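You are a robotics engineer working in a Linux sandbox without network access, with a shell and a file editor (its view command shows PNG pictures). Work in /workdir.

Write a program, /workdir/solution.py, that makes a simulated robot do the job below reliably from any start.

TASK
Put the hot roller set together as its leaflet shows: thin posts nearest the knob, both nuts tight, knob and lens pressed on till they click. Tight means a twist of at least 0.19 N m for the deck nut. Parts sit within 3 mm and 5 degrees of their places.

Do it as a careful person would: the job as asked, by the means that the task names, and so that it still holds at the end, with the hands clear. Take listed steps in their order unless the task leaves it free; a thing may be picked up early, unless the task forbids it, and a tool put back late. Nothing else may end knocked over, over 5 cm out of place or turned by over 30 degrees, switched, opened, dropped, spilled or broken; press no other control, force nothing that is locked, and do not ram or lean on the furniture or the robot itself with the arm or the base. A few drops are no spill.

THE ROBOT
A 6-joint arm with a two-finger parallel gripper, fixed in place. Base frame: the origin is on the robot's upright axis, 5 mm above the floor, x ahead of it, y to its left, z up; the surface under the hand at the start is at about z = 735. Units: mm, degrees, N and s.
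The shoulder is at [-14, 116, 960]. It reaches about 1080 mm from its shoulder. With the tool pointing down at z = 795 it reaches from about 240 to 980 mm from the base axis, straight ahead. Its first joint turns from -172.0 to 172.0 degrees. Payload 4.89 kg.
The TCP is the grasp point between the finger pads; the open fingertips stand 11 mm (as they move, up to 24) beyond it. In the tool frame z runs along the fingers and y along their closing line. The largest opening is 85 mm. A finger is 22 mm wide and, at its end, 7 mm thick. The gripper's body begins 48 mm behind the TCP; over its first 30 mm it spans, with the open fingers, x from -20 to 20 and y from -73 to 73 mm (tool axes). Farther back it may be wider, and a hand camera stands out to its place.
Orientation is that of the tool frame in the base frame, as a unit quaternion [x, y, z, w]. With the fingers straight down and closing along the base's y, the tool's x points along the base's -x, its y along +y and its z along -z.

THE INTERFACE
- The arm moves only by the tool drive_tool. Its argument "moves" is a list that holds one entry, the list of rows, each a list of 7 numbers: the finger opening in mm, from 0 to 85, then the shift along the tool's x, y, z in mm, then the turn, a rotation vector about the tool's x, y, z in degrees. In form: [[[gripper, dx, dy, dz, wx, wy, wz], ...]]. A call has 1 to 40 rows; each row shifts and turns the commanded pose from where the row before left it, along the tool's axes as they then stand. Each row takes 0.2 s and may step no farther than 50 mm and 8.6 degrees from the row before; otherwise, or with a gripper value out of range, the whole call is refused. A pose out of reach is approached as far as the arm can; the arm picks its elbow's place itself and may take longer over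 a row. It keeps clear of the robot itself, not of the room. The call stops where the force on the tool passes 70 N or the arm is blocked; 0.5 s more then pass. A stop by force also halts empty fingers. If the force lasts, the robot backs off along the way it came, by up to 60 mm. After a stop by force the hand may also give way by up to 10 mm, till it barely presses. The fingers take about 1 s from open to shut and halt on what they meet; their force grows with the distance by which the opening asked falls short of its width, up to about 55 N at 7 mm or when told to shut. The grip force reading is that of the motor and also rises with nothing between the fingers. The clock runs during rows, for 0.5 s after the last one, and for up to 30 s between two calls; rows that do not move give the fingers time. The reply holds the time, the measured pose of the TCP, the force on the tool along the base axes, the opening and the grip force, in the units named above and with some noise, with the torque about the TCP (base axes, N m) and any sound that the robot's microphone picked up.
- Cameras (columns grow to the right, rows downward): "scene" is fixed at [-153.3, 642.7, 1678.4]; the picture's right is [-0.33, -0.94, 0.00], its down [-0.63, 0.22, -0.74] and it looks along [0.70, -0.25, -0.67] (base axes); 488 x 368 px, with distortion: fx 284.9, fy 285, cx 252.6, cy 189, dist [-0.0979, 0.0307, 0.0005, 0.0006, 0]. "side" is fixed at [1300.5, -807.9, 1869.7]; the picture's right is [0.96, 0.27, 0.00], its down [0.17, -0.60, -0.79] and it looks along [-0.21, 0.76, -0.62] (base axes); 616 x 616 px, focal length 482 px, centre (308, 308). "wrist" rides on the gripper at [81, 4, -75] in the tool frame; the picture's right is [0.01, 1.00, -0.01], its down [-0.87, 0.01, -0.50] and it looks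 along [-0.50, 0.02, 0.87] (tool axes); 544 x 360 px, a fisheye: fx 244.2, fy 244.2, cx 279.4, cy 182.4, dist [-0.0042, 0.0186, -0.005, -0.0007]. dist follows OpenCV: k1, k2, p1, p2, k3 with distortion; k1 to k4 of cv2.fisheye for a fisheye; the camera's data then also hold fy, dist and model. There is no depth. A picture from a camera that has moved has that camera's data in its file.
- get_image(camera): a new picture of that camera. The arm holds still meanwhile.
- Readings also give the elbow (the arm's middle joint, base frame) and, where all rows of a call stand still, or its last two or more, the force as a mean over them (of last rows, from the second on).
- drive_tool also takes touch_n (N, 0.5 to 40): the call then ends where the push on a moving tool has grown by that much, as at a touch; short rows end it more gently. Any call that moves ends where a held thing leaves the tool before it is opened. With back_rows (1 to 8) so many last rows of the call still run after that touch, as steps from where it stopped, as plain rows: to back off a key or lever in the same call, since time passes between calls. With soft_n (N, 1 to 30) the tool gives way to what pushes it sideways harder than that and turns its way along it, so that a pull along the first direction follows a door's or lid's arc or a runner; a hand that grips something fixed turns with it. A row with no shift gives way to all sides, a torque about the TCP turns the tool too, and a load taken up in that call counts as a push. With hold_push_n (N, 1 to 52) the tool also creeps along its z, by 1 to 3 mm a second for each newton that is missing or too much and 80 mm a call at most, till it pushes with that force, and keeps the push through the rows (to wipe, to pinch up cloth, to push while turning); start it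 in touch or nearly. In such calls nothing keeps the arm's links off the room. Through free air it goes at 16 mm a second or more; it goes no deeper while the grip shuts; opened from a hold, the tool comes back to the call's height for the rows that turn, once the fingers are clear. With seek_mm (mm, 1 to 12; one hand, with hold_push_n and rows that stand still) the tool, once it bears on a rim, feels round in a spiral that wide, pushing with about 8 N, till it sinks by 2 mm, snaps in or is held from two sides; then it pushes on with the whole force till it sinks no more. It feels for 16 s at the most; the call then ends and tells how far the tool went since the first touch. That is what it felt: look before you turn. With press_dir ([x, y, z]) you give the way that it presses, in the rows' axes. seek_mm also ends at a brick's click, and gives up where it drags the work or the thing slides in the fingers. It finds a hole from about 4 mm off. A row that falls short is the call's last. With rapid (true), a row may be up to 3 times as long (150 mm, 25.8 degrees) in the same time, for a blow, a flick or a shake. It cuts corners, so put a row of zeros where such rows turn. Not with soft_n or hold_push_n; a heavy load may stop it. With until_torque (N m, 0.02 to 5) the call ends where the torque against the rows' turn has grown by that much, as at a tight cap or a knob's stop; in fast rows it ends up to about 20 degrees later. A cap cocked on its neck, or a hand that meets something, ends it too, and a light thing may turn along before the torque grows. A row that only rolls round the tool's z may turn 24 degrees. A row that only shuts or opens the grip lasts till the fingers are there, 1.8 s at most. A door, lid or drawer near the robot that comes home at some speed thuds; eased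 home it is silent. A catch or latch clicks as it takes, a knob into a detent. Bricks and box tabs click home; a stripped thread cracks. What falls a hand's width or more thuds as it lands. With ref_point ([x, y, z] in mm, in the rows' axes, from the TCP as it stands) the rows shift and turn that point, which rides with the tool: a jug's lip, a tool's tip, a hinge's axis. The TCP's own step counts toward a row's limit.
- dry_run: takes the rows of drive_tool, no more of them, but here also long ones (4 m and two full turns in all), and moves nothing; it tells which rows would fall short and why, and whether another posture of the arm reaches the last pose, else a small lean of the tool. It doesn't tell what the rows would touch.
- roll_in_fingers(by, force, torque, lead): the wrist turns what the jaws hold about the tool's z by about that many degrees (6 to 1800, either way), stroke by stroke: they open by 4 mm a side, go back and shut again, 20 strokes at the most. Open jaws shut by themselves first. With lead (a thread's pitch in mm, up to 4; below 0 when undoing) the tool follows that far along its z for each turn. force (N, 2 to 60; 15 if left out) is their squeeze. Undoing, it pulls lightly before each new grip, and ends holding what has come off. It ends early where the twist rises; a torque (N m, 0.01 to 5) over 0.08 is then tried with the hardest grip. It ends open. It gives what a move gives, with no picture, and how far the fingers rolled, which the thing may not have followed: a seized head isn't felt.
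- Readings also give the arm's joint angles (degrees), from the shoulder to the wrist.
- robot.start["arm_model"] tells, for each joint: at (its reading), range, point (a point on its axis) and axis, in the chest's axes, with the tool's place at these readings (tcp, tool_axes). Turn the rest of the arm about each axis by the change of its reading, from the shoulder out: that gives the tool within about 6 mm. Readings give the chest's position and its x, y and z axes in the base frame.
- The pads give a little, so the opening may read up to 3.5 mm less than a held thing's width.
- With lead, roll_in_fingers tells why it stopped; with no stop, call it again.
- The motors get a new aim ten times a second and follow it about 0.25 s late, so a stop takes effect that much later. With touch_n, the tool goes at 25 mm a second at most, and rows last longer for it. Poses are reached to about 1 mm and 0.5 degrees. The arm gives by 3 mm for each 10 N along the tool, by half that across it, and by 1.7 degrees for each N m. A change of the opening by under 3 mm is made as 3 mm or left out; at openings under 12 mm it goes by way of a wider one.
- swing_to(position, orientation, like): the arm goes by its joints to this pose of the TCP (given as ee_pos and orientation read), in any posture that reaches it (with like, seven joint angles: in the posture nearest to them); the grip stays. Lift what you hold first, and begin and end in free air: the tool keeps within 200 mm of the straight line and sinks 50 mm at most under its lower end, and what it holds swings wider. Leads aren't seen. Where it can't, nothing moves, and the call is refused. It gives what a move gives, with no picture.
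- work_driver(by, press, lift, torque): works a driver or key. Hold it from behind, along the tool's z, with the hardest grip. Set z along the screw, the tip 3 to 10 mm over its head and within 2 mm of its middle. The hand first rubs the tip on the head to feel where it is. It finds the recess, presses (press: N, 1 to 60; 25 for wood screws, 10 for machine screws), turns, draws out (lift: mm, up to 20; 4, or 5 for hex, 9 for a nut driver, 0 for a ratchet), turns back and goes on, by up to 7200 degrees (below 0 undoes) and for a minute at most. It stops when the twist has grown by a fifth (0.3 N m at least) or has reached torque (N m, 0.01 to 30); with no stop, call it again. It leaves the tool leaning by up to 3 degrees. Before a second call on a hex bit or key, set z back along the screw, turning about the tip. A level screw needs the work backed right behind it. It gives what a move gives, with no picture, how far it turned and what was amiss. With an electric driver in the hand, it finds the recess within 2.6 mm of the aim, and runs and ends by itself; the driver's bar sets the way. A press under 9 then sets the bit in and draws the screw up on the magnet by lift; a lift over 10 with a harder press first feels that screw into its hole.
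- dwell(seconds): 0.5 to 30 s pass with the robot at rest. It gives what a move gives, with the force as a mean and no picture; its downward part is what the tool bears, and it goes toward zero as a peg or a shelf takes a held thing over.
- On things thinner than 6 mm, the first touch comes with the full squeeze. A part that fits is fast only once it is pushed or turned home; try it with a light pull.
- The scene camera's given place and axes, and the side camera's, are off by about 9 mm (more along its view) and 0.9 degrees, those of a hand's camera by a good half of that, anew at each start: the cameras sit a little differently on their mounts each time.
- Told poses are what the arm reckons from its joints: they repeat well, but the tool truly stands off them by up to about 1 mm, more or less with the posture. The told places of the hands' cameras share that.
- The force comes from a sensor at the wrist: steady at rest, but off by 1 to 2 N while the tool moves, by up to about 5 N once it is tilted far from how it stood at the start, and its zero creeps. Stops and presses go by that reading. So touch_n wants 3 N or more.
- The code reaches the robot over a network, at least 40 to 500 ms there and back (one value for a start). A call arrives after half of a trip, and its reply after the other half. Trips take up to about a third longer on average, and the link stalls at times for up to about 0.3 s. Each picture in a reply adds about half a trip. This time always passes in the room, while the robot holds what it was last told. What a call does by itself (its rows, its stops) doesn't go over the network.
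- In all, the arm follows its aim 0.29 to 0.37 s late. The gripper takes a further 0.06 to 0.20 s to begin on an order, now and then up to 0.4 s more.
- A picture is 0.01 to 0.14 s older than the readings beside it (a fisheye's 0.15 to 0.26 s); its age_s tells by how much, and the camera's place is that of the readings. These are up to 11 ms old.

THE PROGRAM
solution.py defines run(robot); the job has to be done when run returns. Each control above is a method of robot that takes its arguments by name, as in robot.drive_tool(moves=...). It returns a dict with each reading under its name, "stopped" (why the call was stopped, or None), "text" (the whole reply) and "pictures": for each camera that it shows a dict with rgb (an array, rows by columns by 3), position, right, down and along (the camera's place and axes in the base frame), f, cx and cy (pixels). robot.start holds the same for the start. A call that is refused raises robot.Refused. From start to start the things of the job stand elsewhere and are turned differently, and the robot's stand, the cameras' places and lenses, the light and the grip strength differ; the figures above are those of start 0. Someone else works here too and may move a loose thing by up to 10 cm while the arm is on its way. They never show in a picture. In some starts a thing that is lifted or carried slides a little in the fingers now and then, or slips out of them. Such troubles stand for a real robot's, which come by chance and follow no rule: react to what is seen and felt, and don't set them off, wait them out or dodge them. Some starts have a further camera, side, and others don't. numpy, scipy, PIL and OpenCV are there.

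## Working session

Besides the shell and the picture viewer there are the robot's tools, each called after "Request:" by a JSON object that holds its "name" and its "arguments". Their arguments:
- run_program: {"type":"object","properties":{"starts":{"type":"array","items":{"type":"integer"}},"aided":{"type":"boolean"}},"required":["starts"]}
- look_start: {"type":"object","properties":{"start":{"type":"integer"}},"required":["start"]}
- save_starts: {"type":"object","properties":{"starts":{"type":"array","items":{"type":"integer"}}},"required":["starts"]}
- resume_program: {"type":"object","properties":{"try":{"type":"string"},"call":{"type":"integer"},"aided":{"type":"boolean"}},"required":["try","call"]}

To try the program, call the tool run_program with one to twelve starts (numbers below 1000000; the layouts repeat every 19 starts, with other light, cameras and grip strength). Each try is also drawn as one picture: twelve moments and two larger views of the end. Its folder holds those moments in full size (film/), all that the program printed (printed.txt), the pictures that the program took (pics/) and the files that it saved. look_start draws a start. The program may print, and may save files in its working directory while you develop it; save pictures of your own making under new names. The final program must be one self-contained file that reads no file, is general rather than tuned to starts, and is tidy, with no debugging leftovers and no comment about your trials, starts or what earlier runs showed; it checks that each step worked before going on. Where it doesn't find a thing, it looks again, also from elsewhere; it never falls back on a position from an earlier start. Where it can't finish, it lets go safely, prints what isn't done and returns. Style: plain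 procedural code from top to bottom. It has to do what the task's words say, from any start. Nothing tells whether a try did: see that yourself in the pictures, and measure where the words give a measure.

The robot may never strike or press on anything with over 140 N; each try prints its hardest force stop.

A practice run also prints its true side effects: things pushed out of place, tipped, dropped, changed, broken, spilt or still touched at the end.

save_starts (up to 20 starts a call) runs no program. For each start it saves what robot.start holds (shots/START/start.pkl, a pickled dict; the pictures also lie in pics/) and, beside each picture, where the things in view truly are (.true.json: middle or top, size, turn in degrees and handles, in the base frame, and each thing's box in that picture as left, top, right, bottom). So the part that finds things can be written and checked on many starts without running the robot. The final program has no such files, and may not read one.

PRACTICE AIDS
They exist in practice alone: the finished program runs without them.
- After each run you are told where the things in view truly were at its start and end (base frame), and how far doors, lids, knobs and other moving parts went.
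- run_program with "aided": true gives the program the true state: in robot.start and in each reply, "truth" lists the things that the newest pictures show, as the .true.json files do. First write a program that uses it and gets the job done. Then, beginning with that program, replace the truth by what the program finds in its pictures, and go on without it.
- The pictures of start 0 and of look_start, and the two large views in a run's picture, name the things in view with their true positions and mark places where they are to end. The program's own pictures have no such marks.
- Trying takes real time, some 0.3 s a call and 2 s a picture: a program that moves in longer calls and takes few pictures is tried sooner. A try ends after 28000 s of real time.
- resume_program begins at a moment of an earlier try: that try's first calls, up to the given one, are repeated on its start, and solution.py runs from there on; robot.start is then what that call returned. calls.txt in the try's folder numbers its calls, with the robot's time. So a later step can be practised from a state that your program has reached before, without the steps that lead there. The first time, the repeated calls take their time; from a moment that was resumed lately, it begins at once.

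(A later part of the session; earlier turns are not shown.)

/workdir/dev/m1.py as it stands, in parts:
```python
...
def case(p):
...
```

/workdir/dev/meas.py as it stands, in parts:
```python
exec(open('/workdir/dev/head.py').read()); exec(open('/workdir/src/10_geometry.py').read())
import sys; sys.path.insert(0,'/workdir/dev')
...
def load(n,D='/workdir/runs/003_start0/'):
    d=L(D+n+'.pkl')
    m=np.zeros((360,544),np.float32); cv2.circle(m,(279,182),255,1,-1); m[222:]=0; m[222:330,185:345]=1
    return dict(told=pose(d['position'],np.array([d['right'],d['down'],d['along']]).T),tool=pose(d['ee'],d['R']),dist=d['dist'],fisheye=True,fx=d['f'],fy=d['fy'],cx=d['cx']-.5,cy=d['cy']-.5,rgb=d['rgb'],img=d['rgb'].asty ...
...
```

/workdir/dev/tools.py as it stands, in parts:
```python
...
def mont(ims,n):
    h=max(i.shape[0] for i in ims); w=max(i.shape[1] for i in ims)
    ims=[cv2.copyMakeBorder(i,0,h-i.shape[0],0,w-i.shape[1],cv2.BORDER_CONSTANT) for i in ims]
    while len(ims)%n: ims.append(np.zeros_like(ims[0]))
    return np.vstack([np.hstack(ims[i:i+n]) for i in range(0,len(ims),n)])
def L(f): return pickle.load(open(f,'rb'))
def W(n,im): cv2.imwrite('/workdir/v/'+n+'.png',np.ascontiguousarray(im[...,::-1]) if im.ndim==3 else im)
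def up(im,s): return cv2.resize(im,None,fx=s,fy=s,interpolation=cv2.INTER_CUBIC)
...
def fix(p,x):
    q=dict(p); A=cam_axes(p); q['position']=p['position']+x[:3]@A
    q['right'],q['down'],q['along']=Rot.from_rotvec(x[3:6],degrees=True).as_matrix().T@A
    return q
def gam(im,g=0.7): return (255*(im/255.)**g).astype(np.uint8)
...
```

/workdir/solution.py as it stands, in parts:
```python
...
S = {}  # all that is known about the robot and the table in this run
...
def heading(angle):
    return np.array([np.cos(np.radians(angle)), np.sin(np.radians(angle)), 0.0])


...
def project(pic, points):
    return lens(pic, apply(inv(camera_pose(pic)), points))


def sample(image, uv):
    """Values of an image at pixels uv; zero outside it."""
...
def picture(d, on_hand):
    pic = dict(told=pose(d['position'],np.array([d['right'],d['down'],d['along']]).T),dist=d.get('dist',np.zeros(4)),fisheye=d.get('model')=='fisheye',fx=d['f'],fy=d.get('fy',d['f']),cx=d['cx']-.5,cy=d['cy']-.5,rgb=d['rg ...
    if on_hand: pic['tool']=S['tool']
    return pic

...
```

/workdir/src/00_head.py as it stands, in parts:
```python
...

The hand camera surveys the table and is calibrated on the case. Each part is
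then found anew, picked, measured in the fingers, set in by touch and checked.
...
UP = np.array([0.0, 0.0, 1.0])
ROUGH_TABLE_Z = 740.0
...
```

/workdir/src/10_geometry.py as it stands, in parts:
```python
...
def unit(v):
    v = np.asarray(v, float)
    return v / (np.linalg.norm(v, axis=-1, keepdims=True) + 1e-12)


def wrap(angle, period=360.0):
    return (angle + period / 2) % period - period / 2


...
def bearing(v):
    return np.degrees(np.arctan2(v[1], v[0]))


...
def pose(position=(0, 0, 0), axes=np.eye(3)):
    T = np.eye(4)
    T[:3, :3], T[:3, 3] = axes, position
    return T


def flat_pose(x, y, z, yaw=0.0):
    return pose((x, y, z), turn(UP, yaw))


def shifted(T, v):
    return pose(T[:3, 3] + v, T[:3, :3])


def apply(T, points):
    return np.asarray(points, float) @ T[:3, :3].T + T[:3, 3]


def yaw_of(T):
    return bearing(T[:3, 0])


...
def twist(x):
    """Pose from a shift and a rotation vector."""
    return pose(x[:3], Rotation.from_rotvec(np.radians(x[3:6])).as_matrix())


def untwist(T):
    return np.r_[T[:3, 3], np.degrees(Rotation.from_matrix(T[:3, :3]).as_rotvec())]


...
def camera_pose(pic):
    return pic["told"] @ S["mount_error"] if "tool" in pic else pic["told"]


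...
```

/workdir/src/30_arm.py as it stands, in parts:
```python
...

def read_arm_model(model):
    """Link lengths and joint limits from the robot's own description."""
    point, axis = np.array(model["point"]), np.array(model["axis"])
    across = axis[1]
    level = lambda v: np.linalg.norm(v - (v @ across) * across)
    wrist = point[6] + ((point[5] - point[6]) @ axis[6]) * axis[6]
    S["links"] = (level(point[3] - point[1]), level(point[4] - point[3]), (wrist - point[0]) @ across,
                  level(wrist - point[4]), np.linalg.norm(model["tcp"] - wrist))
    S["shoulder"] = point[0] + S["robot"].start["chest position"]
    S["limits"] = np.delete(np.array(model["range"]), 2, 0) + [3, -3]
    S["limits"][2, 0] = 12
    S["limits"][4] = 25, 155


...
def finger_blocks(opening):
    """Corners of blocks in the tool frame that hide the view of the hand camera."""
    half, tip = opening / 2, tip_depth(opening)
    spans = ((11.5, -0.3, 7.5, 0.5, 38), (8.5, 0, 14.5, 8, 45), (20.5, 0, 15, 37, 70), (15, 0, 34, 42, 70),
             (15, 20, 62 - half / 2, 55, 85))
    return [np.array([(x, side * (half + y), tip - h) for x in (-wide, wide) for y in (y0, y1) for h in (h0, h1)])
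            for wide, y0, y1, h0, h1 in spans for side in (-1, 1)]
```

```bash
cd /workdir; python3 - <<'E'
exec(open('/workdir/solution.py').read())
import json,sys; sys.path.insert(0,'dev')
from tools import mont,W,L
S['mount_error']=np.eye(4)
ims=[]
for s in (1,9):
    o=L(f'runs/005_start{s}/survey.pkl'); ims+=[o[i]['data']['rgb'] for i in (0,3,4,6,7,10)]
W('a',mont(ims,3))
def med(pic,P):
    uv=project(pic,np.array(P,float)); ok=(uv[:,1]>5)&(uv[:,1]<220)&(np.hypot(uv[:,0]-272,uv[:,1]-180)<240)
    return sample(pic['rgb'],uv[ok]) if ok.any() else None
for s in (0,1,2,5,9,10):
    o=L(f'runs/005_start{s}/survey.pkl'); pics=[picture(x['data'],False) for x in o]
    T={}
    for c in ['scene','wrist','side']:
        for t in json.load(open(f'/workdir/shots/{s}/pics/000_{c}.true.json'))['things']: T[(t['name'],tuple(t['centre']))]=t
    C={}
    for t in T.values():
        c=np.array(t['centre']); z0,z1=t['foot_top_z']; a=heading(t['yaw']); n=t['name']
        at=lambda d,z: [*(c+a*d)[:2],z]
        if 'hot' in n: q={n[:3]:[at(0,z0+15)],'ring':[at(t['size'][0]*.39*k,z1) for k in(-1,1)]}
        elif 'heater' in n: q={'heat':[at(27*k,z0+13) for k in (-1,1)]}
        elif 'lid' in n: q={'lidk':[at(0,z1)],'lid':[at(50*k,z0+70) for k in(-1,1)]}
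        elif 'nut' in n: q={'nut':[at(7,z1),at(-7,z1)]}
        elif 'case' in n: q={'case':[at(k,z0+14) for k in (-30,30)],'table':[at(k,z0) for k in (-190,190)]}
        else: q={'deck':[at(k,z0+4) for k in (-90,90)]}
        for k,P in q.items():
            for p in pics:
                v=med(p,P)
                if v is not None: C.setdefault(k,[]).append(v)
    print(s,' '.join(f"{k}:{','.join(str(int(v)) for v in np.median(np.vstack(C[k]),0))}" for k in sorted(C)))
for s in range(20):
    f=L(f'shots/{s}/start.pkl')['pictures']['wrist']['rgb'].astype(float); g=(f[...,1]>1.15*f[...,0])&(f[...,1]>60)
    hp=f-cv2.GaussianBlur(f,(0,0),1.5)
    print(s,np.median(f[g],0).astype(int),np.round(1.48*np.median(abs(hp[g][:,1])),1),end='; ')
E
```

```text
0 case:76,53,80 deck:209,191,176 heat:234,230,231 lar:45,78,111 lid:113,115,113 lidk:89,53,90 med:127,70,89 nut:80,76,78 ring:178,157,149 sma:166,127,20 table:119,162,133
1 case:56,42,62 deck:183,184,157 heat:67,84,72 lar:25,50,65 lid:71,78,77 lidk:60,53,62 med:108,61,81 nut:62,84,70 ring:71,98,76 sma:69,81,51 table:93,114,91
2 case:57,38,49 deck:165,152,125 heat:127,121,110 lar:53,61,82 lid:64,62,58 lidk:61,40,54 med:117,56,68 nut:73,80,68 ring:112,113,90 sma:123,103,13 table:74,97,72
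5 case:80,49,77 deck:208,192,163 heat:117,113,112 lar:42,76,111 lid:87,86,87 lidk:87,49,87 med:141,64,85 nut:77,73,72 ring:216,204,181 sma:149,122,12 table:84,113,100
9 case:91,58,72 deck:215,193,160 heat:213,194,183 lar:131,131,134 lid:110,103,94 lidk:104,78,88 med:189,121,105 nut:95,88,81 ring:122,139,103 sma:169,147,65 table:113,135,109
10 case:57,39,61 deck:150,151,134 heat:94,99,100 lar:46,66,102 lid:64,68,72 lidk:65,46,69 med:100,55,67 nut:48,50,52 ring:110,113,99 sma:80,79,16 table:60,80,66
0 [133 180 148] 1.1; 1 [ 88 131 104] 1.3; 2 [68 88 66] 1.0; 3 [ 97 146 135] 1.6; 4 [ 76 101  86] 2.2; 5 [ 73 100  88] 1.0; 6 [ 93 128 116] 1.1; 7 [108 137 114] 0.9; 8 [ 89 108  81] 0.9; 9 [118 150 112] 2.1; 10 [ 77 104  84] 1.1; 11 [ 93 122 116] 2.0; 12 [ 93 128 110] 0.9; 13 [ 94 130 100] 1.2; 14 [103 130 105] 2.1; 15 [106 157 132] 1.4; 16 [ 97 116 105] 2.2; 17 [ 89 131 126] 2.1; 18 [ 69 103  89] 1.0; 19 [108 141 149] 1.0; 
```

View /workdir/v/a.png

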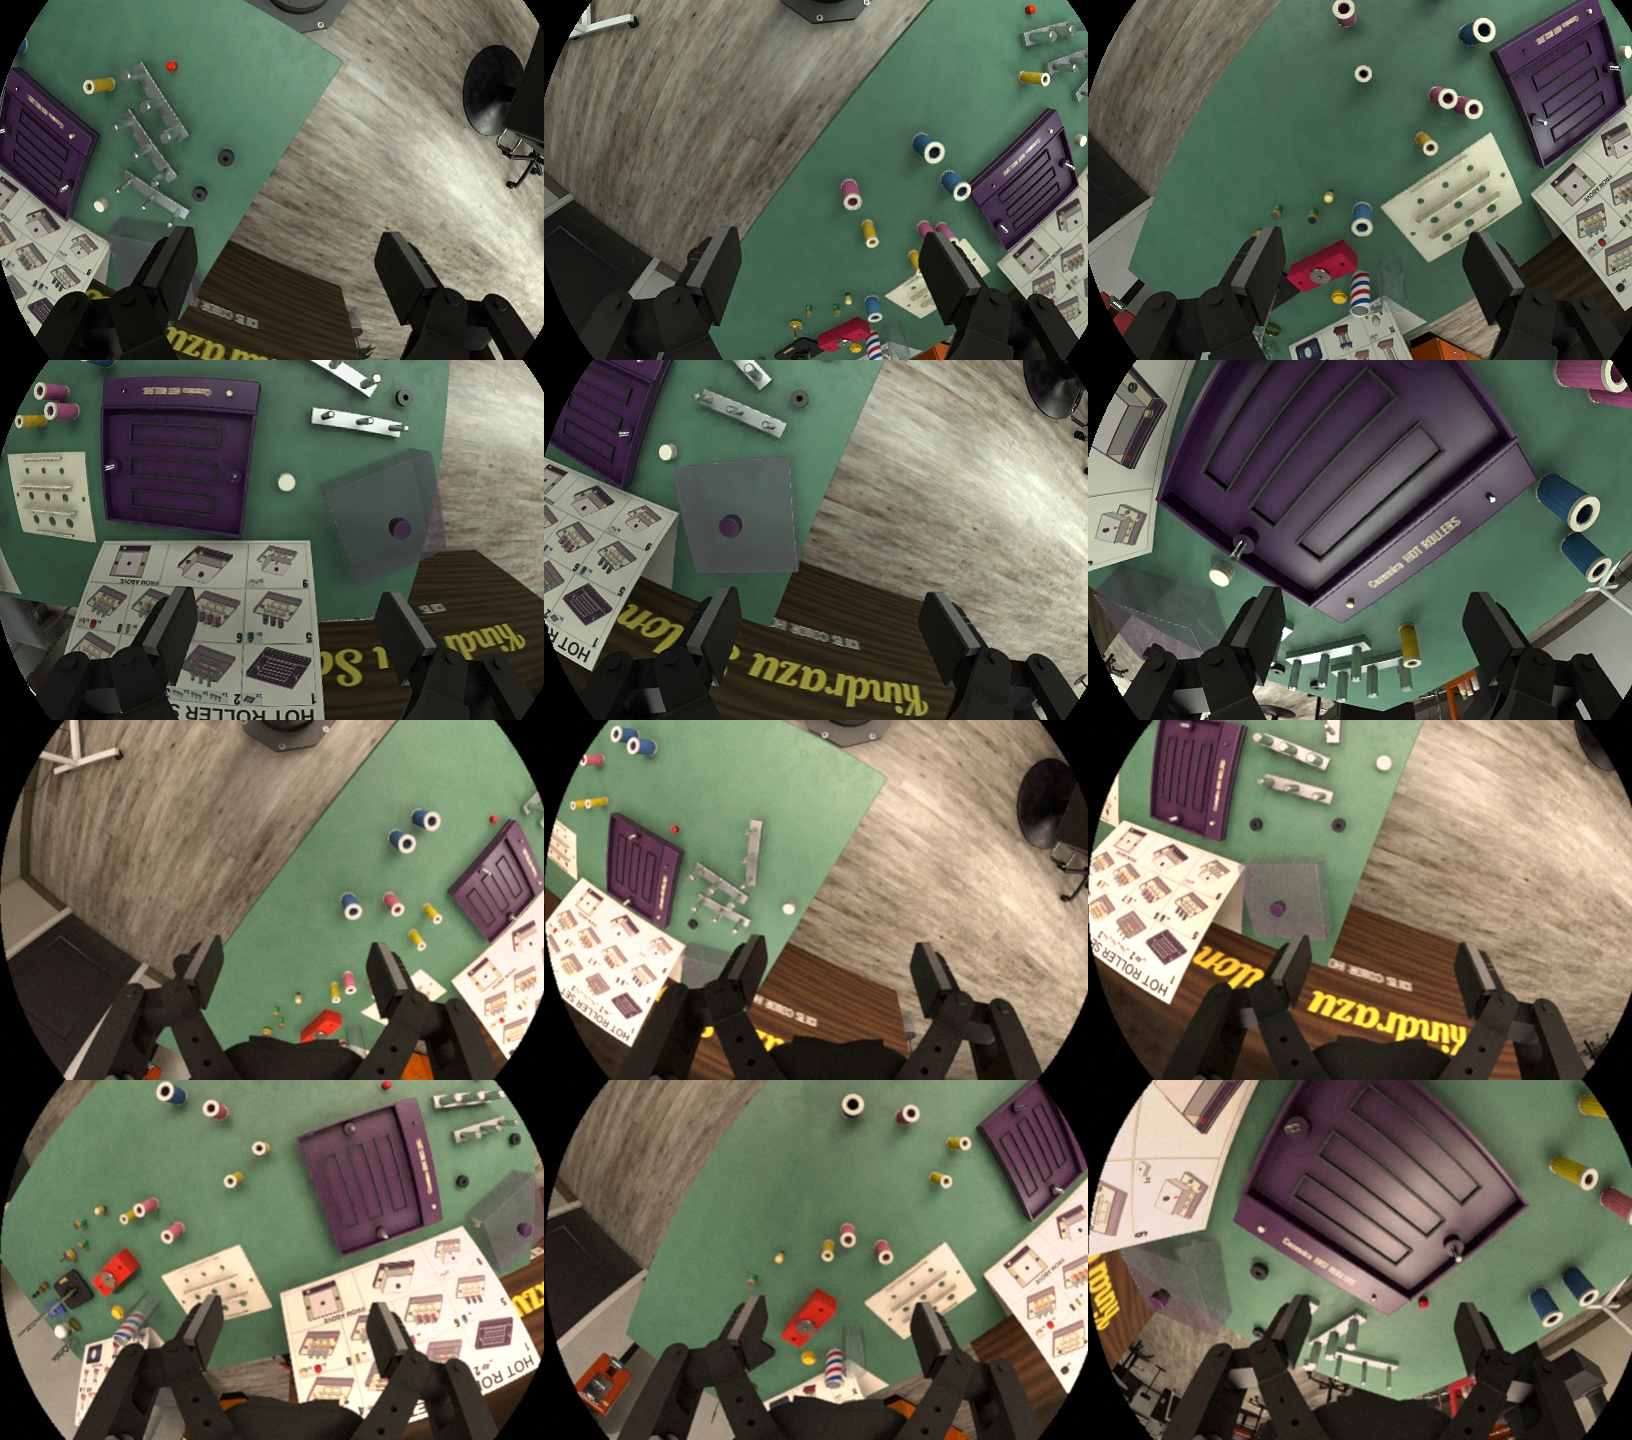

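```bash
cd /workdir; cat > src/05_models.py <<'E'


# ------------------------------------------------------------- part models
# Shapes at nominal size; the size of the set at hand is measured on the case.
# A solid is (form, x, y, half x, half y, bottom, top, edges). Its edges say what a
# picture is matched on: t top outline, c top crease, b bottom outline, v sides.

def box(x, y, half_x, half_y, bottom, top, edges=""):
    return ("box", x, y, half_x, half_y, bottom, top, edges)


def rod(x, y, radius, bottom, top, edges=""):
    return ("rod", x, y, radius, radius, bottom, top, edges)


def hole(x, y, radius, height):
    return ("hole", x, y, radius, radius, height - 0.01, height, "tc")


PITCH = 54.0
ROW = (-PITCH, 0.0, PITCH)
STUD_X = 104.0
LAMP, SHAFT = (-85.0, -118.0), (80.0, -118.0)
FLOOR, LEDGE, DECK_TOP = 14.0, 28.0, 32.0
HEATERS = {"thin heater": 5.0, "medium heater": 7.0, "thick heater": 9.0}
ROLLERS = {"small roller": (11.0, 5.8, "yellow"), "medium roller": (14.0, 7.9, "pink"),
           "large roller": (17.0, 9.9, "blue")}

SOLIDS = {
    "case": [box(0, -22, 124.8, 117.7, 4.5, FLOOR, "b"), box(0, -117.8, 124.8, 21.8, FLOOR, 28.6, "t"),
             box(0, 94.4, 124.8, 1.5, FLOOR, 32, "t"), box(0, -94.4, 124.8, 1.5, FLOOR, 32),
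             rod(*LAMP, 3.7, 28.6, 37.8, "tv"), rod(*SHAFT, 3, LEDGE, 38)]
    + [box(x, 0, 1.5, 96, FLOOR, 32, "t") for x in (-123.3, 123.3)]
    + [rod(x, 0, r, FLOOR, top) for x in (-STUD_X, STUD_X) for r, top in ((11, LEDGE), (4, 50))]
    + [box(0, y, 75.8, 15.7, FLOOR, 17.8, "bt") for y in ROW],
    "deck": [box(0, 0, 119.2, 90.1, 0, 4, "bt")]
    + [hole(x, y, 8.25 + y / 27, 4) for x in ROW for y in ROW] + [hole(x, 0, 4.8, 4) for x in (-STUD_X, STUD_X)]
    + [box(0, y, 82, 2, 4, 22) for y in (-26, 26)] + [box(0, y, 60, 1.5, 4, 10) for y in (-81, 81)],
    "nut": [rod(0, 0, 13.5, 4, 15, "tcv"), rod(0, 0, 8, 0, 4), hole(0, 0, 4.4, 15)],
    "lens": [rod(0, 0, 7.8, 0, 12, "bv"), rod(0, 0, 4, 12, 16, "t")],
    "knob": [rod(0, 0, 12.8, 0, 17.8, "tcv")],
    "lid": [box(0, 0, 86, 86, 0, 70, "bt"), rod(0, 0, 9, 70, 80), rod(0, 0, 14.2, 80, 92, "btv")],
}
for name, post in HEATERS.items():
    SOLIDS[name] = ([box(0, 0, 71.8, 11.7, 0, 12.7, "tc")] + [rod(x, 0, post, 12.7, 62, "v") for x in ROW]
                    + [rod(x, 0, post - 2, 62, 64, "t") for x in ROW])
for name, (outer, bore, _) in ROLLERS.items():
    SOLIDS[name] = [rod(0, 0, outer, 55, 58, "tc"), hole(0, 0, bore, 58), rod(0, 0, outer - 0.6, 3, 55, "v"),
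                    rod(0, 0, outer, 0, 3, "b")]

# Colour patches of an upright part, seen from above:
# (colour, wanted or unwanted, height, form, outer half size, inner half size).
PATCHES = {
    "case": [("purple", True, 30, "box", (120, 114), (0, 0)), ("purple", False, 30, "box", (145, 140), (130, 124))],
    "deck": [("light", True, 4, "box", (115, 86), (0, 0)), ("light", False, 4, "box", (136, 107), (123, 94))],
    "nut": [("grey", True, 13, "rod", 12, 0), ("other", False, 10, "rod", 23, 18)],
    "lens": [("red", True, 8, "rod", 6, 0), ("other", False, 8, "rod", 19, 14)],
    "knob": [("light", True, 18, "rod", 11, 0), ("other", False, 11, "rod", 24, 19)],
    "lid": [("purple", True, 89, "rod", 12, 0), ("purple", False, 88, "rod", 28, 21),
            ("green", False, 70, "rod", 70, 0)],
}
for name in HEATERS:
    PATCHES[name] = [("plain", True, 13, "box", (70, 10), (0, 0)), ("plain", False, 13, "box", (84, 21), (75, 15))]
for name, (outer, bore, _) in ROLLERS.items():
    PATCHES[name] = [("light", True, 58, "rod", outer - 1, bore + 1), ("light", False, 58, "rod", bore - 1.5, 0),
                     ("light", False, 58, "rod", outer + 6, outer + 2.5)]
E
cat > src/20_vision.py <<'E'


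def picture(data, on_hand):
    """A camera's reply as the vision code wants it; "free" masks out the rim and the fingers."""
    fisheye = data.get("model") == "fisheye"
    pic = dict(told=pose(data["position"], np.array([data["right"], data["down"], data["along"]]).T),
               dist=data.get("dist", np.zeros(4)), fisheye=fisheye, fx=data["f"], fy=data.get("fy", data["f"]),
               cx=data["cx"] - 0.5, cy=data["cy"] - 0.5, rgb=np.array(data["rgb"], np.uint8))
    height, width = pic["rgb"].shape[:2]
    free = np.ones((height, width), np.uint8)
    if fisheye:
        lit = (cv2.blur(pic["rgb"].max(-1), (5, 5)) > 22).astype(np.uint8)
        rows, columns = np.mgrid[:height, :width]
        radius = np.hypot(columns - pic["cx"], rows - pic["cy"])
        free[radius > radius[lit > 0].max(initial=0) - 8] = 0
    if on_hand:
        S.setdefault("mount", inv(S["tool"]) @ pic["told"])
        pic["tool"] = pic["told"] @ inv(S["mount"])
        for block in finger_blocks(S["opening"]):
            corners = np.round(project(pic, apply(pic["tool"], block))).astype(np.int32)
            cv2.fillConvexPoly(free, cv2.convexHull(corners), 0)
        free[int(project(pic, apply(pic["tool"], (38, 0, -64)))[1]):] = 0
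    margin = 5 if S.get("calibrated") else 21
    free = cv2.erode(free, np.ones((margin, margin), np.uint8), borderValue=0)
    pic["free"] = free.astype(np.float32)
    return pic


# ------------------------------------------------------------------ colour

def ramp(x, zero, one):
    return np.clip((x - zero) / (one - zero), 0, 1).astype(np.float32)


def tones(rgb):
    """Brightness, green against magenta, and red against blue."""
    r, g, b = np.moveaxis(rgb * S["balance"], -1, 0)
    return np.stack([(r + g + b) / 3, g - (r + b) / 2, 0.866 * (r - b)], -1).astype(np.float32)


def learn_colours(pics):
    """White balance from the paper and cream things in view, and the table's own colour."""
    pixels = np.vstack([cv2.blur(pic["rgb"], (3, 3))[pic["free"] > 0][::7] for pic in pics]).astype(float)
    S["balance"] = np.ones(3)
    t = tones(pixels)
    pale = pixels[(np.abs(t[:, 1]) < 0.09 * t[:, 0]) & (np.abs(t[:, 2]) < 0.3 * t[:, 0]) & (pixels.max(1) < 250)]
    if len(pale) > 100:
        white = np.median(pale[pale.sum(1) >= np.percentile(pale.sum(1), 85)], 0) / [1.04, 1.0, 0.96]
        S["balance"] = white.mean() / white
    t = tones(pixels)
    chroma = t[:, 1:] / (t[:, :1] + 8)
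    green = (chroma[:, 0] > 0.1) & (np.abs(chroma[:, 1]) < 0.35) & (t[:, 0] > 35)
    S["cloth"] = np.median(chroma[green], 0) if green.sum() > 100 else np.array([0.22, -0.09])


def colour_map(pic, colour):
    """How well each pixel fits a named colour, from 0 to 1."""
    maps = pic.setdefault("maps", {})
    if not maps:
        t = tones(pic["rgb"])
        soft = cv2.GaussianBlur(t, (0, 0), 0.8)
        chroma = soft[..., 1:] / (soft[..., :1] + 8)
        strength = np.linalg.norm(chroma, axis=-1)
        hue = np.degrees(np.arctan2(chroma[..., 0], chroma[..., 1])) + 30
        cloth = S["cloth"]
        along = chroma @ cloth / (cloth @ cloth)
        aside = np.abs(chroma @ (cloth[::-1] * [1, -1])) / (cloth @ cloth)
        green = ramp(along, 0.35, 0.65) * ramp(aside, 1.0, 0.6)
        small = cv2.resize(np.dstack([green * t[..., 0], green]), None, fx=1 / 8, fy=1 / 8,
                           interpolation=cv2.INTER_AREA)
        spread = cv2.GaussianBlur(small, (0, 0), 5) + 0.02 * small.mean((0, 1)) + [1e-3, 1e-5]
        bright = t[..., 0] / cv2.resize(spread[..., 0] / spread[..., 1], t.shape[1::-1])
        plain = ramp(along, 0.6, 0.3) * ramp(strength, 0.42, 0.27)
        tint = lambda middle, half, least: (ramp(np.abs(wrap(hue - middle)), half + 10, half)
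                                            * ramp(strength, 0.6 * least, least))
        maps.update(green=green, other=1 - green, plain=plain * ramp(chroma[..., 0], -0.2, -0.1),
                    light=plain * ramp(bright, 1.05, 1.3),
                    grey=ramp(along, 0.6, 0.3) * ramp(strength, 0.26, 0.16) * ramp(bright, 1.25, 0.95),
                    purple=tint(290, 28, 0.22), red=tint(2, 16, 0.9), pink=tint(330, 18, 0.5),
                    yellow=tint(48, 16, 0.7), blue=tint(210, 22, 0.45))
    return maps[colour]


def floor_grid(centre, reach, step):
    line = np.arange(-reach, reach + step / 2, step)
    x, y = np.meshgrid(centre[0] + line, centre[1] + line)
    return np.stack([x, y, np.full_like(x, S["table"])], -1)


def colour_at(pics, colour, points):
    """A colour's mean over the pictures at points in space; near and steep views count most."""
    total, weight = 0.0, 0.0
    for pic in pics:
        ray = camera_pose(pic)[:3, 3] - points
        uv = project(pic, points)
        w = sample(pic["free"], uv) * (ray[..., 2] / (ray * ray).sum(-1) * 300) ** 2
        total, weight = total + w * sample(colour_map(pic, colour), uv), weight + w
    return total / (weight + 1e-9)


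def patch_kernel(form, outer, inner, yaw, step):
    half = int(np.linalg.norm(outer) * S["scale"] / step) + 1
    line = (np.arange(6 * half + 3) - 3 * half - 1) * step / 3 / S["scale"]
    x, y = np.meshgrid(line, line)
    if form == "rod":
        inside = (np.hypot(x, y) <= outer) & (np.hypot(x, y) >= inner)
    else:
        c, s, _ = heading(yaw)
        u, v = np.abs(c * x + s * y), np.abs(c * y - s * x)
        inside = (u <= outer[0]) & (v <= outer[1]) & ((u >= inner[0]) | (v >= inner[1]))
    kernel = cv2.resize(inside.astype(np.float32), (2 * half + 1,) * 2, interpolation=cv2.INTER_AREA)
    return kernel / kernel.sum()


def peaks(score, radius, least, count):
    """Indices of the highest local maxima."""
    score, found = score.copy(), []
    while len(found) < count and score.max() > least:
        row, column = np.unravel_index(score.argmax(), score.shape)
        found.append((row, column))
        cv2.circle(score, (int(column), int(row)), int(radius), 0, -1)
    return found


def propose(kind, pics, centre, reach, count, layers=None):
    """Rough poses, best first, at which the colours look like an upright part of this kind."""
    step = 5.0 if kind in ("case", "deck") else 2.0
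    layers = {} if layers is None else layers
    grid = floor_grid(centre, reach, step)
    best, best_yaw = np.zeros(grid.shape[:2], np.float32), np.zeros(grid.shape[:2])
    for yaw in np.arange(0, 180, 5) if PATCHES[kind][0][3] == "box" else [0]:
        score = 1.0
        for colour, wanted, height, form, outer, inner in PATCHES[kind]:
            if (colour, height, step) not in layers:
                layer = colour_at(pics, colour, grid + UP * height * S["scale"])
                layers[colour, height, step] = layer.astype(np.float32)
            share = cv2.filter2D(layers[colour, height, step], -1, patch_kernel(form, outer, inner, yaw, step))
            score = score * (share if wanted else 1 - share)
        best_yaw[score > best] = yaw
        best = np.maximum(best, score)
    spacing = 30 if kind in HEATERS else 20 if step < 3 else 100
    return [(flat_pose(*grid[at], best_yaw[at]), best[at]) for at in peaks(best, spacing / step, 0.12, count)]


# ---------------------------------------------------------------- outlines

def sized(T):
    return T @ np.diag([S["scale"]] * 3 + [1.0])


def rim_points(solid):
    """Points round a solid, seen from above, with their outward normals."""
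    form, x, y, half_x, half_y = solid[:5]
    if form == "box":
        spread = lambda half: half * ((np.arange(half // 2) + 0.5) / max(half // 2, 1) * 2 - 1)
        return np.array([(x + u, y + k * half_y, 0, k) for k in (-1, 1) for u in spread(half_x)]
                        + [(x + k * half_x, y + v, k, 0) for k in (-1, 1) for v in spread(half_y)])
    angle = np.linspace(0, 2 * np.pi, int(12 + 1.5 * half_x), endpoint=False)
    normal = np.c_[np.cos(angle), np.sin(angle)]
    return np.c_[(x, y) + half_x * normal, normal if form == "rod" else -normal]


def hidden(kind, points, eye, grow=-0.25):
    """Which points, in a part's own frame, its solids hide from the eye."""
    ray = eye - points
    ray[np.abs(ray) < 1e-9] = 1e-9
    blocked = np.zeros(len(points), bool)
    for form, x, y, half_x, half_y, bottom, top, _ in SOLIDS[kind]:
        if form == "hole":
            continue
        offset = points - (x, y, (bottom + top) / 2)
        half = np.array([half_x, half_y, (top - bottom) / 2]) + grow
        a, b = (-half - offset) / ray, (half - offset) / ray
        enter, leave = np.minimum(a, b).max(1), np.maximum(a, b).min(1)
        if form == "rod":
            square = (ray[:, :2] ** 2).sum(1)
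            middle = -(offset[:, :2] * ray[:, :2]).sum(1) / square
            spread = np.sqrt(np.maximum(middle ** 2 - ((offset[:, :2] ** 2).sum(1) - half[0] ** 2) / square, 0))
            enter, leave = np.maximum(enter, middle - spread), np.minimum(leave, middle + spread)
        blocked |= (enter < leave) & (leave > 0) & (enter < 1)
    return blocked


def outline(kind, T, pic, screens=()):
    """A part's edge points that a picture shows, with their pixels and pixel normals."""
    camera = camera_pose(pic)[:3, 3]
    eye = apply(inv(sized(T)), camera)
    found = []
    for solid in SOLIDS[kind]:
        form, x, y, radius, _, bottom, top, edges = solid
        if not edges:
            continue
        rim = rim_points(solid)
        wall = ((eye[:2] - rim[:, :2]) * rim[:, 2:]).sum(1) > 0
        for height, face, flag in ((bottom, eye[2] < bottom, "b"), (top, eye[2] > top, "t")):
            keep = rim[(wall ^ face) & (flag in edges) | wall & face & ("c" in edges)]
            zero = np.zeros(len(keep))
            found.append(np.c_[keep[:, :2], zero + height, -keep[:, 3], keep[:, 2], zero])
        if "v" in edges:
            towards = eye[:2] - (x, y)
            for side in (-1, 1):
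                angle = bearing(towards) + side * np.degrees(np.arccos(min(1, radius / np.linalg.norm(towards))))
                found.append([(*((x, y, z) + radius * heading(angle)), 0, 0, 1) for z in np.arange(bottom + 1, top, 2)])
    found = np.vstack(found)
    points = found[:, :3]
    world = apply(sized(T), points)
    uv = project(pic, world)
    tangent = project(pic, apply(sized(T), points + 0.1 * found[:, 3:])) - uv
    seen = (sample(pic["free"], uv) > 0.99) & ~hidden(kind, points, eye)
    if kind == "case":
        seen &= (points[:, 2] < 31) | (points[:, 2] > 32) | (np.abs(points[:, :2]) > (124, 95)).any(1)
    for other, place in screens:
        local = inv(sized(place))
        seen &= ~hidden(other, apply(local, world), apply(local, camera), 1.0)
    return points[seen], uv[seen], unit(tangent[seen][:, ::-1] * [1, -1])


def edge_image(pic, kind):
    """The case is told by its colour alone, as its gloss and shadows make false edges."""
    weights = (0.12, 1.5, 0.5) if kind in ("case", "lid") else (0.7, 1.5, 0.8)
    if weights not in pic:
        pic[weights] = cv2.GaussianBlur(tones(pic["rgb"]) * np.float32(weights), (0, 0), 0.6)
    return pic[weights]


def find_edges(image, uv, normal, span):
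    """For each pixel, the offset along its normal to the clearest edge, and whether there is one."""
    offsets = np.arange(-span - 0.5, span + 0.51, 0.25)
    along = normal[:, None, ::-1] * [1, -1]
    line = uv[:, None] + normal[:, None] * np.arange(-span - 1.25, span + 1.26, 0.25)[:, None]
    profile = sum(sample(image, line + k * along) for k in (-1, 0, 1)) / 3
    slope = np.linalg.norm(profile[:, 6:] + profile[:, 5:-1] - profile[:, 1:-5] - profile[:, :-6], axis=-1)
    crest = np.zeros(slope.shape, bool)
    crest[:, 1:-1] = (slope[:, 1:-1] >= slope[:, :-2]) & (slope[:, 1:-1] > slope[:, 2:])
    best = (crest * slope / (1 + (offsets / (span + 0.5)) ** 2)).argmax(1)
    return offsets[best], (best > 0) & (slope[np.arange(len(uv)), best] > 6)


def edge_match(kind, poses, pics, screens=()):
    """For nearby poses of a part: how well the pictures' edges run along its outline, up to 1."""
    total, count = np.zeros(len(poses)), 0
    stack = np.array([sized(T) for T in poses])
    for pic in pics:
        points, _, normal = outline(kind, poses[len(poses) // 2], pic, screens)
        thin = max(1, len(points) * len(poses) // 150000)
        points, normal = points[::thin], normal[::thin]
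        uv = project(pic, np.einsum("kij,nj->kni", stack[:, :3, :3], points) + stack[:, None, :3, 3])
        image = edge_image(pic, kind)
        across, along = (np.linalg.norm(sample(image, uv + d) - sample(image, uv - d), axis=-1)
                         for d in (1.2 * normal, 1.2 * normal[:, ::-1] * [1, -1]))
        total += ((across - along) / (across + along + 6)).sum(1)
        count += len(points)
    return total / max(count, 12)


def solve(residual, sigma, start, spread):
    """Robust least squares, with each unknown tied to zero by its sigma."""
    x, free = start.copy(), np.flatnonzero(sigma)
    for _ in range(3):
        r = residual(x)
        J = np.stack([(residual(x + 0.01 * np.eye(len(x))[i]) - r) / 0.01 for i in free], 1)
        w = 0.5 / (1 + (r / spread) ** 2)
        H = J.T @ (J * w[:, None]) + np.diag(1 / sigma[free] ** 2)
        x[free] -= np.linalg.solve(H, J.T @ (w * r) + x[free] / sigma[free] ** 2)
    return x


def fit(kind, T, pics, sigma, about=None, screens=(), spans=(3, 2, 1.5, 1)):
    """Fits a part's outline to the pictures; gives its pose and the share of edge points that agree.

    sigma tells how far the part may shift and turn in the frame "about". Seven more
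    values free the size of the set (in percent) and the hand camera's mounting as well.
    """
    about = T if about is None else about
    sigma = np.r_[sigma, np.zeros(13 - len(sigma))]
    scale, mount_error = S["scale"], S["mount_error"]

    def placed(x):
        S["scale"], S["mount_error"] = scale * (1 + x[6] / 100), mount_error @ twist(x[7:])
        return about @ twist(x) @ inv(about) @ T

    def residual(x):
        M = sized(placed(x))
        return np.concatenate([((project(pic, apply(M, p)) - uv) * n).sum(1) for pic, p, uv, n in matches])

    x = np.zeros(13)
    for span in spans:
        matches, count = [], 0
        for pic in pics:
            points, uv, normal = outline(kind, placed(x), pic, screens)
            offset, good = find_edges(edge_image(pic, kind), uv, normal, span)
            matches.append((pic, points[good], (uv + normal * offset[:, None])[good], normal[good]))
            count += len(points)
        x = solve(residual, sigma, x, 0.2 + span / 3)
    agreement = (np.abs(residual(x)) < 0.8).sum() / max(count, 12)
    return placed(x), agreement


def is_round(kind):
    return SOLIDS[kind][0][0] == "rod"


def on_table(kind):
    """The freedom of a part that stands on the table."""
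    return (8, 8, 0, 0, 0, 0 if is_round(kind) else 5)


def best_views(pics, T, count):
    """The pictures that show a place largest."""
    def merit(pic):
        ring = T[:3, 3] + [15 * heading(a) + 30 * UP for a in range(0, 360, 60)]
        ray = camera_pose(pic)[:3, 3] - T[:3, 3]
        return sample(pic["free"], project(pic, ring)).mean() * ray[2] / (ray @ ray)
    return [pic for pic in sorted(pics, key=merit, reverse=True)[:count] if merit(pic) > 0] or pics[:1]


def snap(kind, T, pics, reach, step, yaws=(0,), screens=()):
    """The pose on a grid round T whose outline matches best."""
    line = np.arange(-reach, reach + step / 2, step)
    best = (-9.0, T)
    for yaw in yaws:
        turned = T @ flat_pose(0, 0, 0, yaw)
        poses = [shifted(turned, (x, y, 0)) for x in line for y in line]
        score = edge_match(kind, poses, pics, screens)
        if score.max() > best[0]:
            best = (score.max(), poses[score.argmax()])
    return best[1]
E
cat > src/25_find.py <<'E'


# ----------------------------------------------------------- finding parts

def sharpen(kind, T, pics):
    """From a rough pose to the exact one; gives the part's kind, its pose and how sure that is."""
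    pics = best_views(pics, T, 3)
    if kind == "lid":
        T = snap(kind, T, pics, 4, 2, np.arange(0, 90, 2))
    elif is_round(kind):
        T = snap(kind, T, pics, 3, 1)
    else:
        T = snap("medium heater" if kind in HEATERS else kind, T, pics, 6, 1.5, np.arange(-4.5, 5, 1.5))
    choices = [(kind, T)]
    if kind in HEATERS:
        choices = [(other, T) for other in HEATERS]
    elif kind == "deck":
        choices.append((kind, T @ flat_pose(0, 0, 0, 180)))
    results = []
    for other, guess in choices:
        exact, agreement = fit(other, guess, pics, on_table(other))
        results.append((other, exact, (agreement + edge_match(other, [exact], pics)[0]) / 2))
    return max(results, key=lambda result: result[2])


def body_colour(kind, T, pics):
    """Whether a roller's body has the colour of its size rather than that of another."""
    axis = apply(sized(T), [(0, 0, z) for z in range(6, 52, 5)])
    shares = {name: colour_at(pics, colour, axis).mean() for name, (_, _, colour) in ROLLERS.items()}
    return shares[kind] >= max(shares.values()) - 0.05 and colour_at(pics, "green", axis).mean() < 0.3


def detect(kind, pics, centre, reach, count, layers=None):
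    """Upright loose parts of a kind (for a heater: of any heater) as (kind, pose, sureness), best first."""
    found = []
    for T, score in propose(kind, pics, centre, reach, 4 * count + 8, layers):
        if not taken_ground(T[:3, 3]) and len(found) < count:
            which, exact, sure = sharpen(kind, T, pics)
            if kind not in ROLLERS or body_colour(kind, exact, pics):
                found.append((which, exact, sure * min(1.0, 0.5 + score)))
    return sorted((f for f in found if f[2] > 0.33), key=lambda f: -f[2])


def taken_ground(point):
    """Whether a point of the table lies under the case or the leaflet."""
    x, y, _ = apply(inv(sized(S["case"])), point)
    return abs(x) < 125 and abs(y + 22) < 118 or leaflet_distance(np.array([*point[:2], S["table"] + 1])) < -0.5


def rough_case(pics):
    """The middle of the case, to a few centimetres, or None."""
    found = propose("case", pics, S["shoulder"] + (350, 0, 0), 900, 1)
    return found[0][0] if found and found[0][1] > 0.25 else None


def orient_case(middle, pics):
    """The pose of the empty case from its rough middle: the ledge may be on any of its four sides."""
    results = []
    scale = S["scale"]
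    for quarter in range(0, 360, 90):
        T = middle @ flat_pose(0, 0, 0, quarter) @ flat_pose(0, 22 * scale, 0)
        T, agreement = fit("case", T, pics, (20, 20, 0, 0, 0, 8, 8), spans=(9, 7, 5, 3, 2, 1.5))
        results.append((agreement + edge_match("case", [T], pics)[0], T, S["scale"]))
        S["scale"] = scale
    _, T, S["scale"] = max(results, key=lambda result: result[0])
    return T


def calibrate(pics):
    """Fits the case, the size of the set, the table's height and the hand camera's mounting together."""
    sigma = (20, 20, 15, 0, 0, 5, 6, 6, 6, 8, 0.7, 0.7, 0.7)
    S["case"], _ = fit("case", S["case"], pics, sigma, spans=(12, 10, 8, 6, 4, 3))
    S["case"], agreement = fit("case", S["case"], pics, sigma, spans=(3, 2, 1.5, 1))
    S["table"] = S["case"][2, 3]
    return agreement


def leaflet_distance(points):
    return np.full(points.shape[:-1], 999.0)
E
cat > dev/env.py <<'E'
import sys,glob,pickle,json,types,time,os
sys.path.insert(0,'/workdir/dev')
from tools import mont,W,L,up,gam
for f in sorted(glob.glob('/workdir/src/*.py')): exec(compile(open(f).read(),f,'exec'))
np.set_printoptions(suppress=True,precision=2,linewidth=200)
NAMES={'roller case':'case','roller deck':'deck','roller lid':'lid','deck nut':'nut'}
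def truth(s):
    T={}
    for c in ['scene','wrist','side']:
        for t in json.load(open(f'/workdir/shots/{s%19}/pics/000_{c}.true.json'))['things']: T[(t['name'],tuple(t['centre']))]=dict(t,kind=NAMES.get(t['name'],t['name'].replace('hot ','').replace('post ','')))
    return list(T.values())
def load_survey(s):
    d=L(f'/workdir/shots/{s}/start.pkl'); S.clear()
    S.update(robot=types.SimpleNamespace(start=d),mount_error=np.eye(4),scale=1.0,table=ROUGH_TABLE_Z); read_arm_model(d['arm_model'])
    pics=[]
    for o in L(f'/workdir/runs/005_start{s}/survey.pkl'):
        S['tool']=o['tool']; S['opening']=o['opening']; pics.append(picture(o['data'],True))
    return pics
def draw(pic,items,z=2,screens=(),crop=None):
    im=gam(pic['rgb']).copy(); im[pic['free']==0]//=2; im=up(im,z); U=[]
    for kind,T in items:
        p,uv,n=outline(kind,T,pic,screens); U.append(uv)
        for u in (uv+.5)*z-.5: cv2.circle(im,(int(round(u[0])),int(round(u[1]))),1,(255,255,0),-1)
    if crop is not None:
        U=np.vstack(U); lo=np.maximum((U.min(0)-crop)*z,0).astype(int); hi=((U.max(0)+crop)*z).astype(int); im=im[lo[1]:hi[1],lo[0]:hi[0]]
    return im
E
cat > dev/t1.py <<'E'
exec(open('/workdir/dev/env.py').read())
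for s in map(int,sys.argv[1:]):
    t0=time.time(); pics=load_survey(s); learn_colours(pics[:8]); TR=truth(s); tc=[t for t in TR if t['kind']=='case'][0]
    m=rough_case(pics[:8]); S['case']=orient_case(m,best_views(pics[:8],m,1)); a=calibrate(best_views(pics[:8],m,4)); a=calibrate(pics[8:]+best_views(pics[:8],m,3))
    print(s,'agree %.2f'%a,'scale*250 %.1f'%(S['scale']*250),tc['size'][0],'err',apply(sized(S['case']),(0,-22,25))-tc['centre'],round(wrap(yaw_of(S['case'])-tc['yaw']),2),'z %.1f'%S['table'],tc['foot_top_z'][0],untwist(S['mount_error']),S['balance'],S['cloth'],'t %.1f'%(time.time()-t0))
    pickle.dump({k:v for k,v in S.items() if k!='robot'},open(f'/workdir/dev/S{s}.pkl','wb'))
    layers={}
    for kind,n in [('thin heater',3),('deck',1),('lid',1),('nut',2),('knob',1),('lens',1)]+[(k,3) for k in ROLLERS]:
        t0=time.time(); out=[]
        for k,T,q in detect(kind,pics[:8],S['case'][:3,3],620,n+2,layers):
            c=[t for t in TR if t['kind']==k and np.hypot(*(T[:2,3]-t['centre'][:2]))<15]
            out.append(f"{q:.2f} "+(f"e{T[:2,3]-c[0]['centre'][:2]}"+('' if is_round(k) else '%.1f'%wrap(yaw_of(T)-c[0]['yaw'],{'deck':360,'lid':90}.get(k,180))) if c else f"@{T[:2,3].astype(int)}"))
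        print('  ',kind,' | '.join(out),'t %.1f'%(time.time()-t0))
E
export OMP_NUM_THREADS=1; (python3 dev/t1.py 0 1 2 > v/o1.txt 2>&1 &  python3 dev/t1.py 5 9 10 > v/o2.txt 2>&1; wait); cat v/o1.txt v/o2.txt
```

```text
0 agree 0.81 scale*250 243.7 244.0 err [0.82 0.21 0.8 ] 0.4 z 735.4 735.0 [ 2.37 -0.69  6.05  0.1   0.01  0.06] [0.98 1.01 1.01] [ 0.26 -0.09] t 2.2
   thin heater 0.75 e[ 0.2  -0.17]0.3 | 0.75 e[0.93 0.18]0.2 | 0.68 e[ 0.26 -0.42]0.0 t 2.7
   deck 0.84 e[1.42 0.28]-0.4 t 1.2
   lid 0.60 e[-0.55 -1.01]0.4 t 1.7
   nut 0.74 @[339 490] | 0.74 e[ 1.   -0.28] | 0.37 @[461 389] t 0.6
   knob 0.75 @[341 542] t 0.6
   lens 0.70 @[568 429] t 0.6
   small roller 0.73 e[ 0.67 -0.1 ] | 0.72 e[-0.16  0.3 ] | 0.69 e[0.58 0.51] t 0.6
   medium roller 0.74 e[0.1  0.01] | 0.72 e[ 0.82 -0.17] t 0.6
   large roller 0.72 e[ 0.5  -0.58] | 0.69 e[0.56 0.35] | 0.69 e[ 0.61 -0.31] | 0.34 @[1070 -106] t 0.3
1 agree 0.79 scale*250 263.9 265.0 err [-1.31 -0.3  -1.11] 0.27 z 741.5 742.0 [-5.43  5.19  7.64 -0.46 -0.58 -0.16] [1.   0.96 1.04] [ 0.23 -0.13] t 2.1
   thin heater 0.73 e[-0.45 -1.13]0.1 | 0.64 e[-0.99 -0.91]-0.6 | 0.61 e[-1.27 -1.54]0.2 t 3.0
   deck 0.86 e[-1.58 -0.99]-0.3 t 0.9
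   lid 0.43 e[-3.2  -3.15]-0.1 t 1.5
   nut 0.81 e[-0.23 -1.57] | 0.79 @[341 575] t 0.6
   knob 0.84 @[588 562] | 0.46 @[479 514] | 0.44 @[389 607] t 0.6
   lens 0.72 @[325 342] t 0.6
   small roller 0.81 e[-1.78 -1.06] | 0.79 e[-1.01 -0.04] | 0.73 e[-1.9  -1.24] t 0.5
   medium roller 0.79 e[-1.41 -1.03] | 0.77 e[-1.17 -0.86] | 0.77 e[-1.79 -0.89] t 0.5
   large roller 0.77 e[-1.69 -0.83] | 0.75 e[-2.88 -0.83] | 0.73 e[-1.15 -0.51] t 0.5
2 agree 0.82 scale*250 250.1 251.0 err [0.06 0.3  0.71] -0.37 z 733.7 733.0 [  1.78   6.06 -12.36   0.18   0.05  -0.05] [0.94 0.97 1.1 ] [ 0.21 -0.08] t 2.1
   thin heater 0.68 e[-0.41  0.07]0.4 | 0.63 e[ 0.34 -0.55]0.1 | 0.59 e[ 0.13 -1.37]0.3 t 2.8
   deck 0.87 e[ 0.18 -0.03]-0.1 t 1.2
   lid 0.44 e[-0.95 -0.97]-0.3 t 1.6
   nut 0.79 e[ 0.26 -0.47] | 0.77 @[131 556] t 0.7
   knob 0.82 @[161 458] t 0.6
   lens 0.74 @[212 297] t 0.6
   small roller 0.73 e[-0.33  0.13] | 0.70 e[-0.07  0.38] | 0.69 e[-0.05  0.44] t 0.6
   medium roller 0.75 e[-0.39  0.31] | 0.73 e[-0.43 -0.18] | 0.72 e[-0.78  0.04] t 0.4
   large roller 0.71 e[-0.03  0.5 ] | 0.70 e[-0.37 -0.16] | 0.68 e[-0.5   0.78] t 0.3
5 agree 0.81 scale*250 235.5 236.0 err [-0.25  0.16  0.4 ] -0.38 z 746.8 747.0 [ 2.15 -0.99 -0.47  0.09 -0.12 -0.26] [0.97 0.99 1.05] [ 0.17 -0.19] t 2.3
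   thin heater 0.71 e[ 0.45 -0.33]-0.4 | 0.68 e[ 0.34 -0.42]-0.1 | 0.65 e[ 0.08 -0.59]-0.4 | 0.35 @[349 665] t 2.9
   deck 0.86 e[-0.11 -0.1 ]0.1 t 1.2
   lid 0.56 e[0.06 0.3 ]0.8 t 1.6
   nut 0.80 @[244 669] | 0.78 e[-0.23 -0.09] t 0.6
   knob 0.81 @[186 636] t 0.6
   lens 0.78 @[522 678] t 0.6
   small roller 0.76 e[-0.13  0.37] | 0.74 e[-0.33 -0.03] | 0.74 e[-0.19 -0.13] t 0.5
   medium roller 0.77 e[-0.18 -0.04] | 0.77 e[-0.25  0.41] | 0.75 e[ 0.07 -0.86] | 0.37 @[1021 1087] t 0.5
   large roller 0.75 e[-0.46 -0.73] | 0.74 e[-0.27  0.  ] | 0.72 e[-0.17 -0.54] t 0.3
9 agree 0.84 scale*250 235.6 235.0 err [-0.16  0.18  0.62] 0.45 z 743.1 742.0 [ -0.94   0.58 -20.06  -0.28  -0.69  -0.09] [0.93 0.99 1.1 ] [ 0.22 -0.07] t 2.1
   thin heater 0.69 e[-0.22 -0.13]0.2 | 0.67 e[-0.12  0.31]0.2 | 0.63 e[-0.52  0.06]0.4 t 2.8
   deck 0.81 e[ 0.75 -1.41]0.4 t 1.1
   lid 0.56 e[0.54 1.04]0.2 t 1.6
   nut 0.76 @[838 -72] | 0.72 e[-0.65  1.21] | 0.38 @[346  85] t 0.6
   knob 0.81 @[680 143] | 0.45 @[542  26] t 0.6
   lens 0.71 @[ 616 -154] t 0.6
   small roller 0.71 e[-0.01  0.69] | 0.70 e[0.16 1.27] | 0.65 e[0.43 1.09] t 0.5
   medium roller 0.74 e[0.5  1.48] | 0.74 e[-0.1   1.17] | 0.70 e[-0.08  0.69] t 0.3
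   large roller 0.72 e[-0.61  0.78] | 0.72 e[-0.09  1.02] | 0.69 e[-0.49  0.55] t 0.3
10 agree 0.81 scale*250 239.0 240.0 err [0.07 0.01 0.1 ] 0.38 z 734.2 734.0 [ 0.8   2.51 -5.65 -0.27 -0.55  0.09] [1.02 0.99 0.99] [ 0.22 -0.04] t 2.1
   thin heater 0.66 e[ 0.62 -0.11]0.3 | 0.63 e[-0.45  0.36]-0.4 | 0.60 e[0.08 0.84]0.6 t 2.8
   deck 0.84 e[0.44 0.91]0.3 t 1.0
   lid 0.59 e[-1.01  0.08]0.5 | 0.52 e[-0.96  0.2 ]0.4 t 1.6
   nut 0.76 @[387 462] | 0.72 e[-0.86  0.63] t 0.6
   knob 0.82 @[450 390] | 0.34 @[474 547] t 0.6
   lens 0.64 @[329 507] t 0.6
   small roller 0.71 e[ 0.08 -0.14] | 0.70 e[-0.87  0.1 ] | 0.67 e[-0.55  1.15] t 0.6
   medium roller 0.74 e[-0.41  0.06] | 0.72 e[-0.76  0.19] | 0.71 e[-0.44  0.52] t 0.4
   large roller 0.69 e[-0.1   0.46] | 0.67 e[0.4  0.53] | 0.62 e[-0.39 -0.15] t 0.3
```

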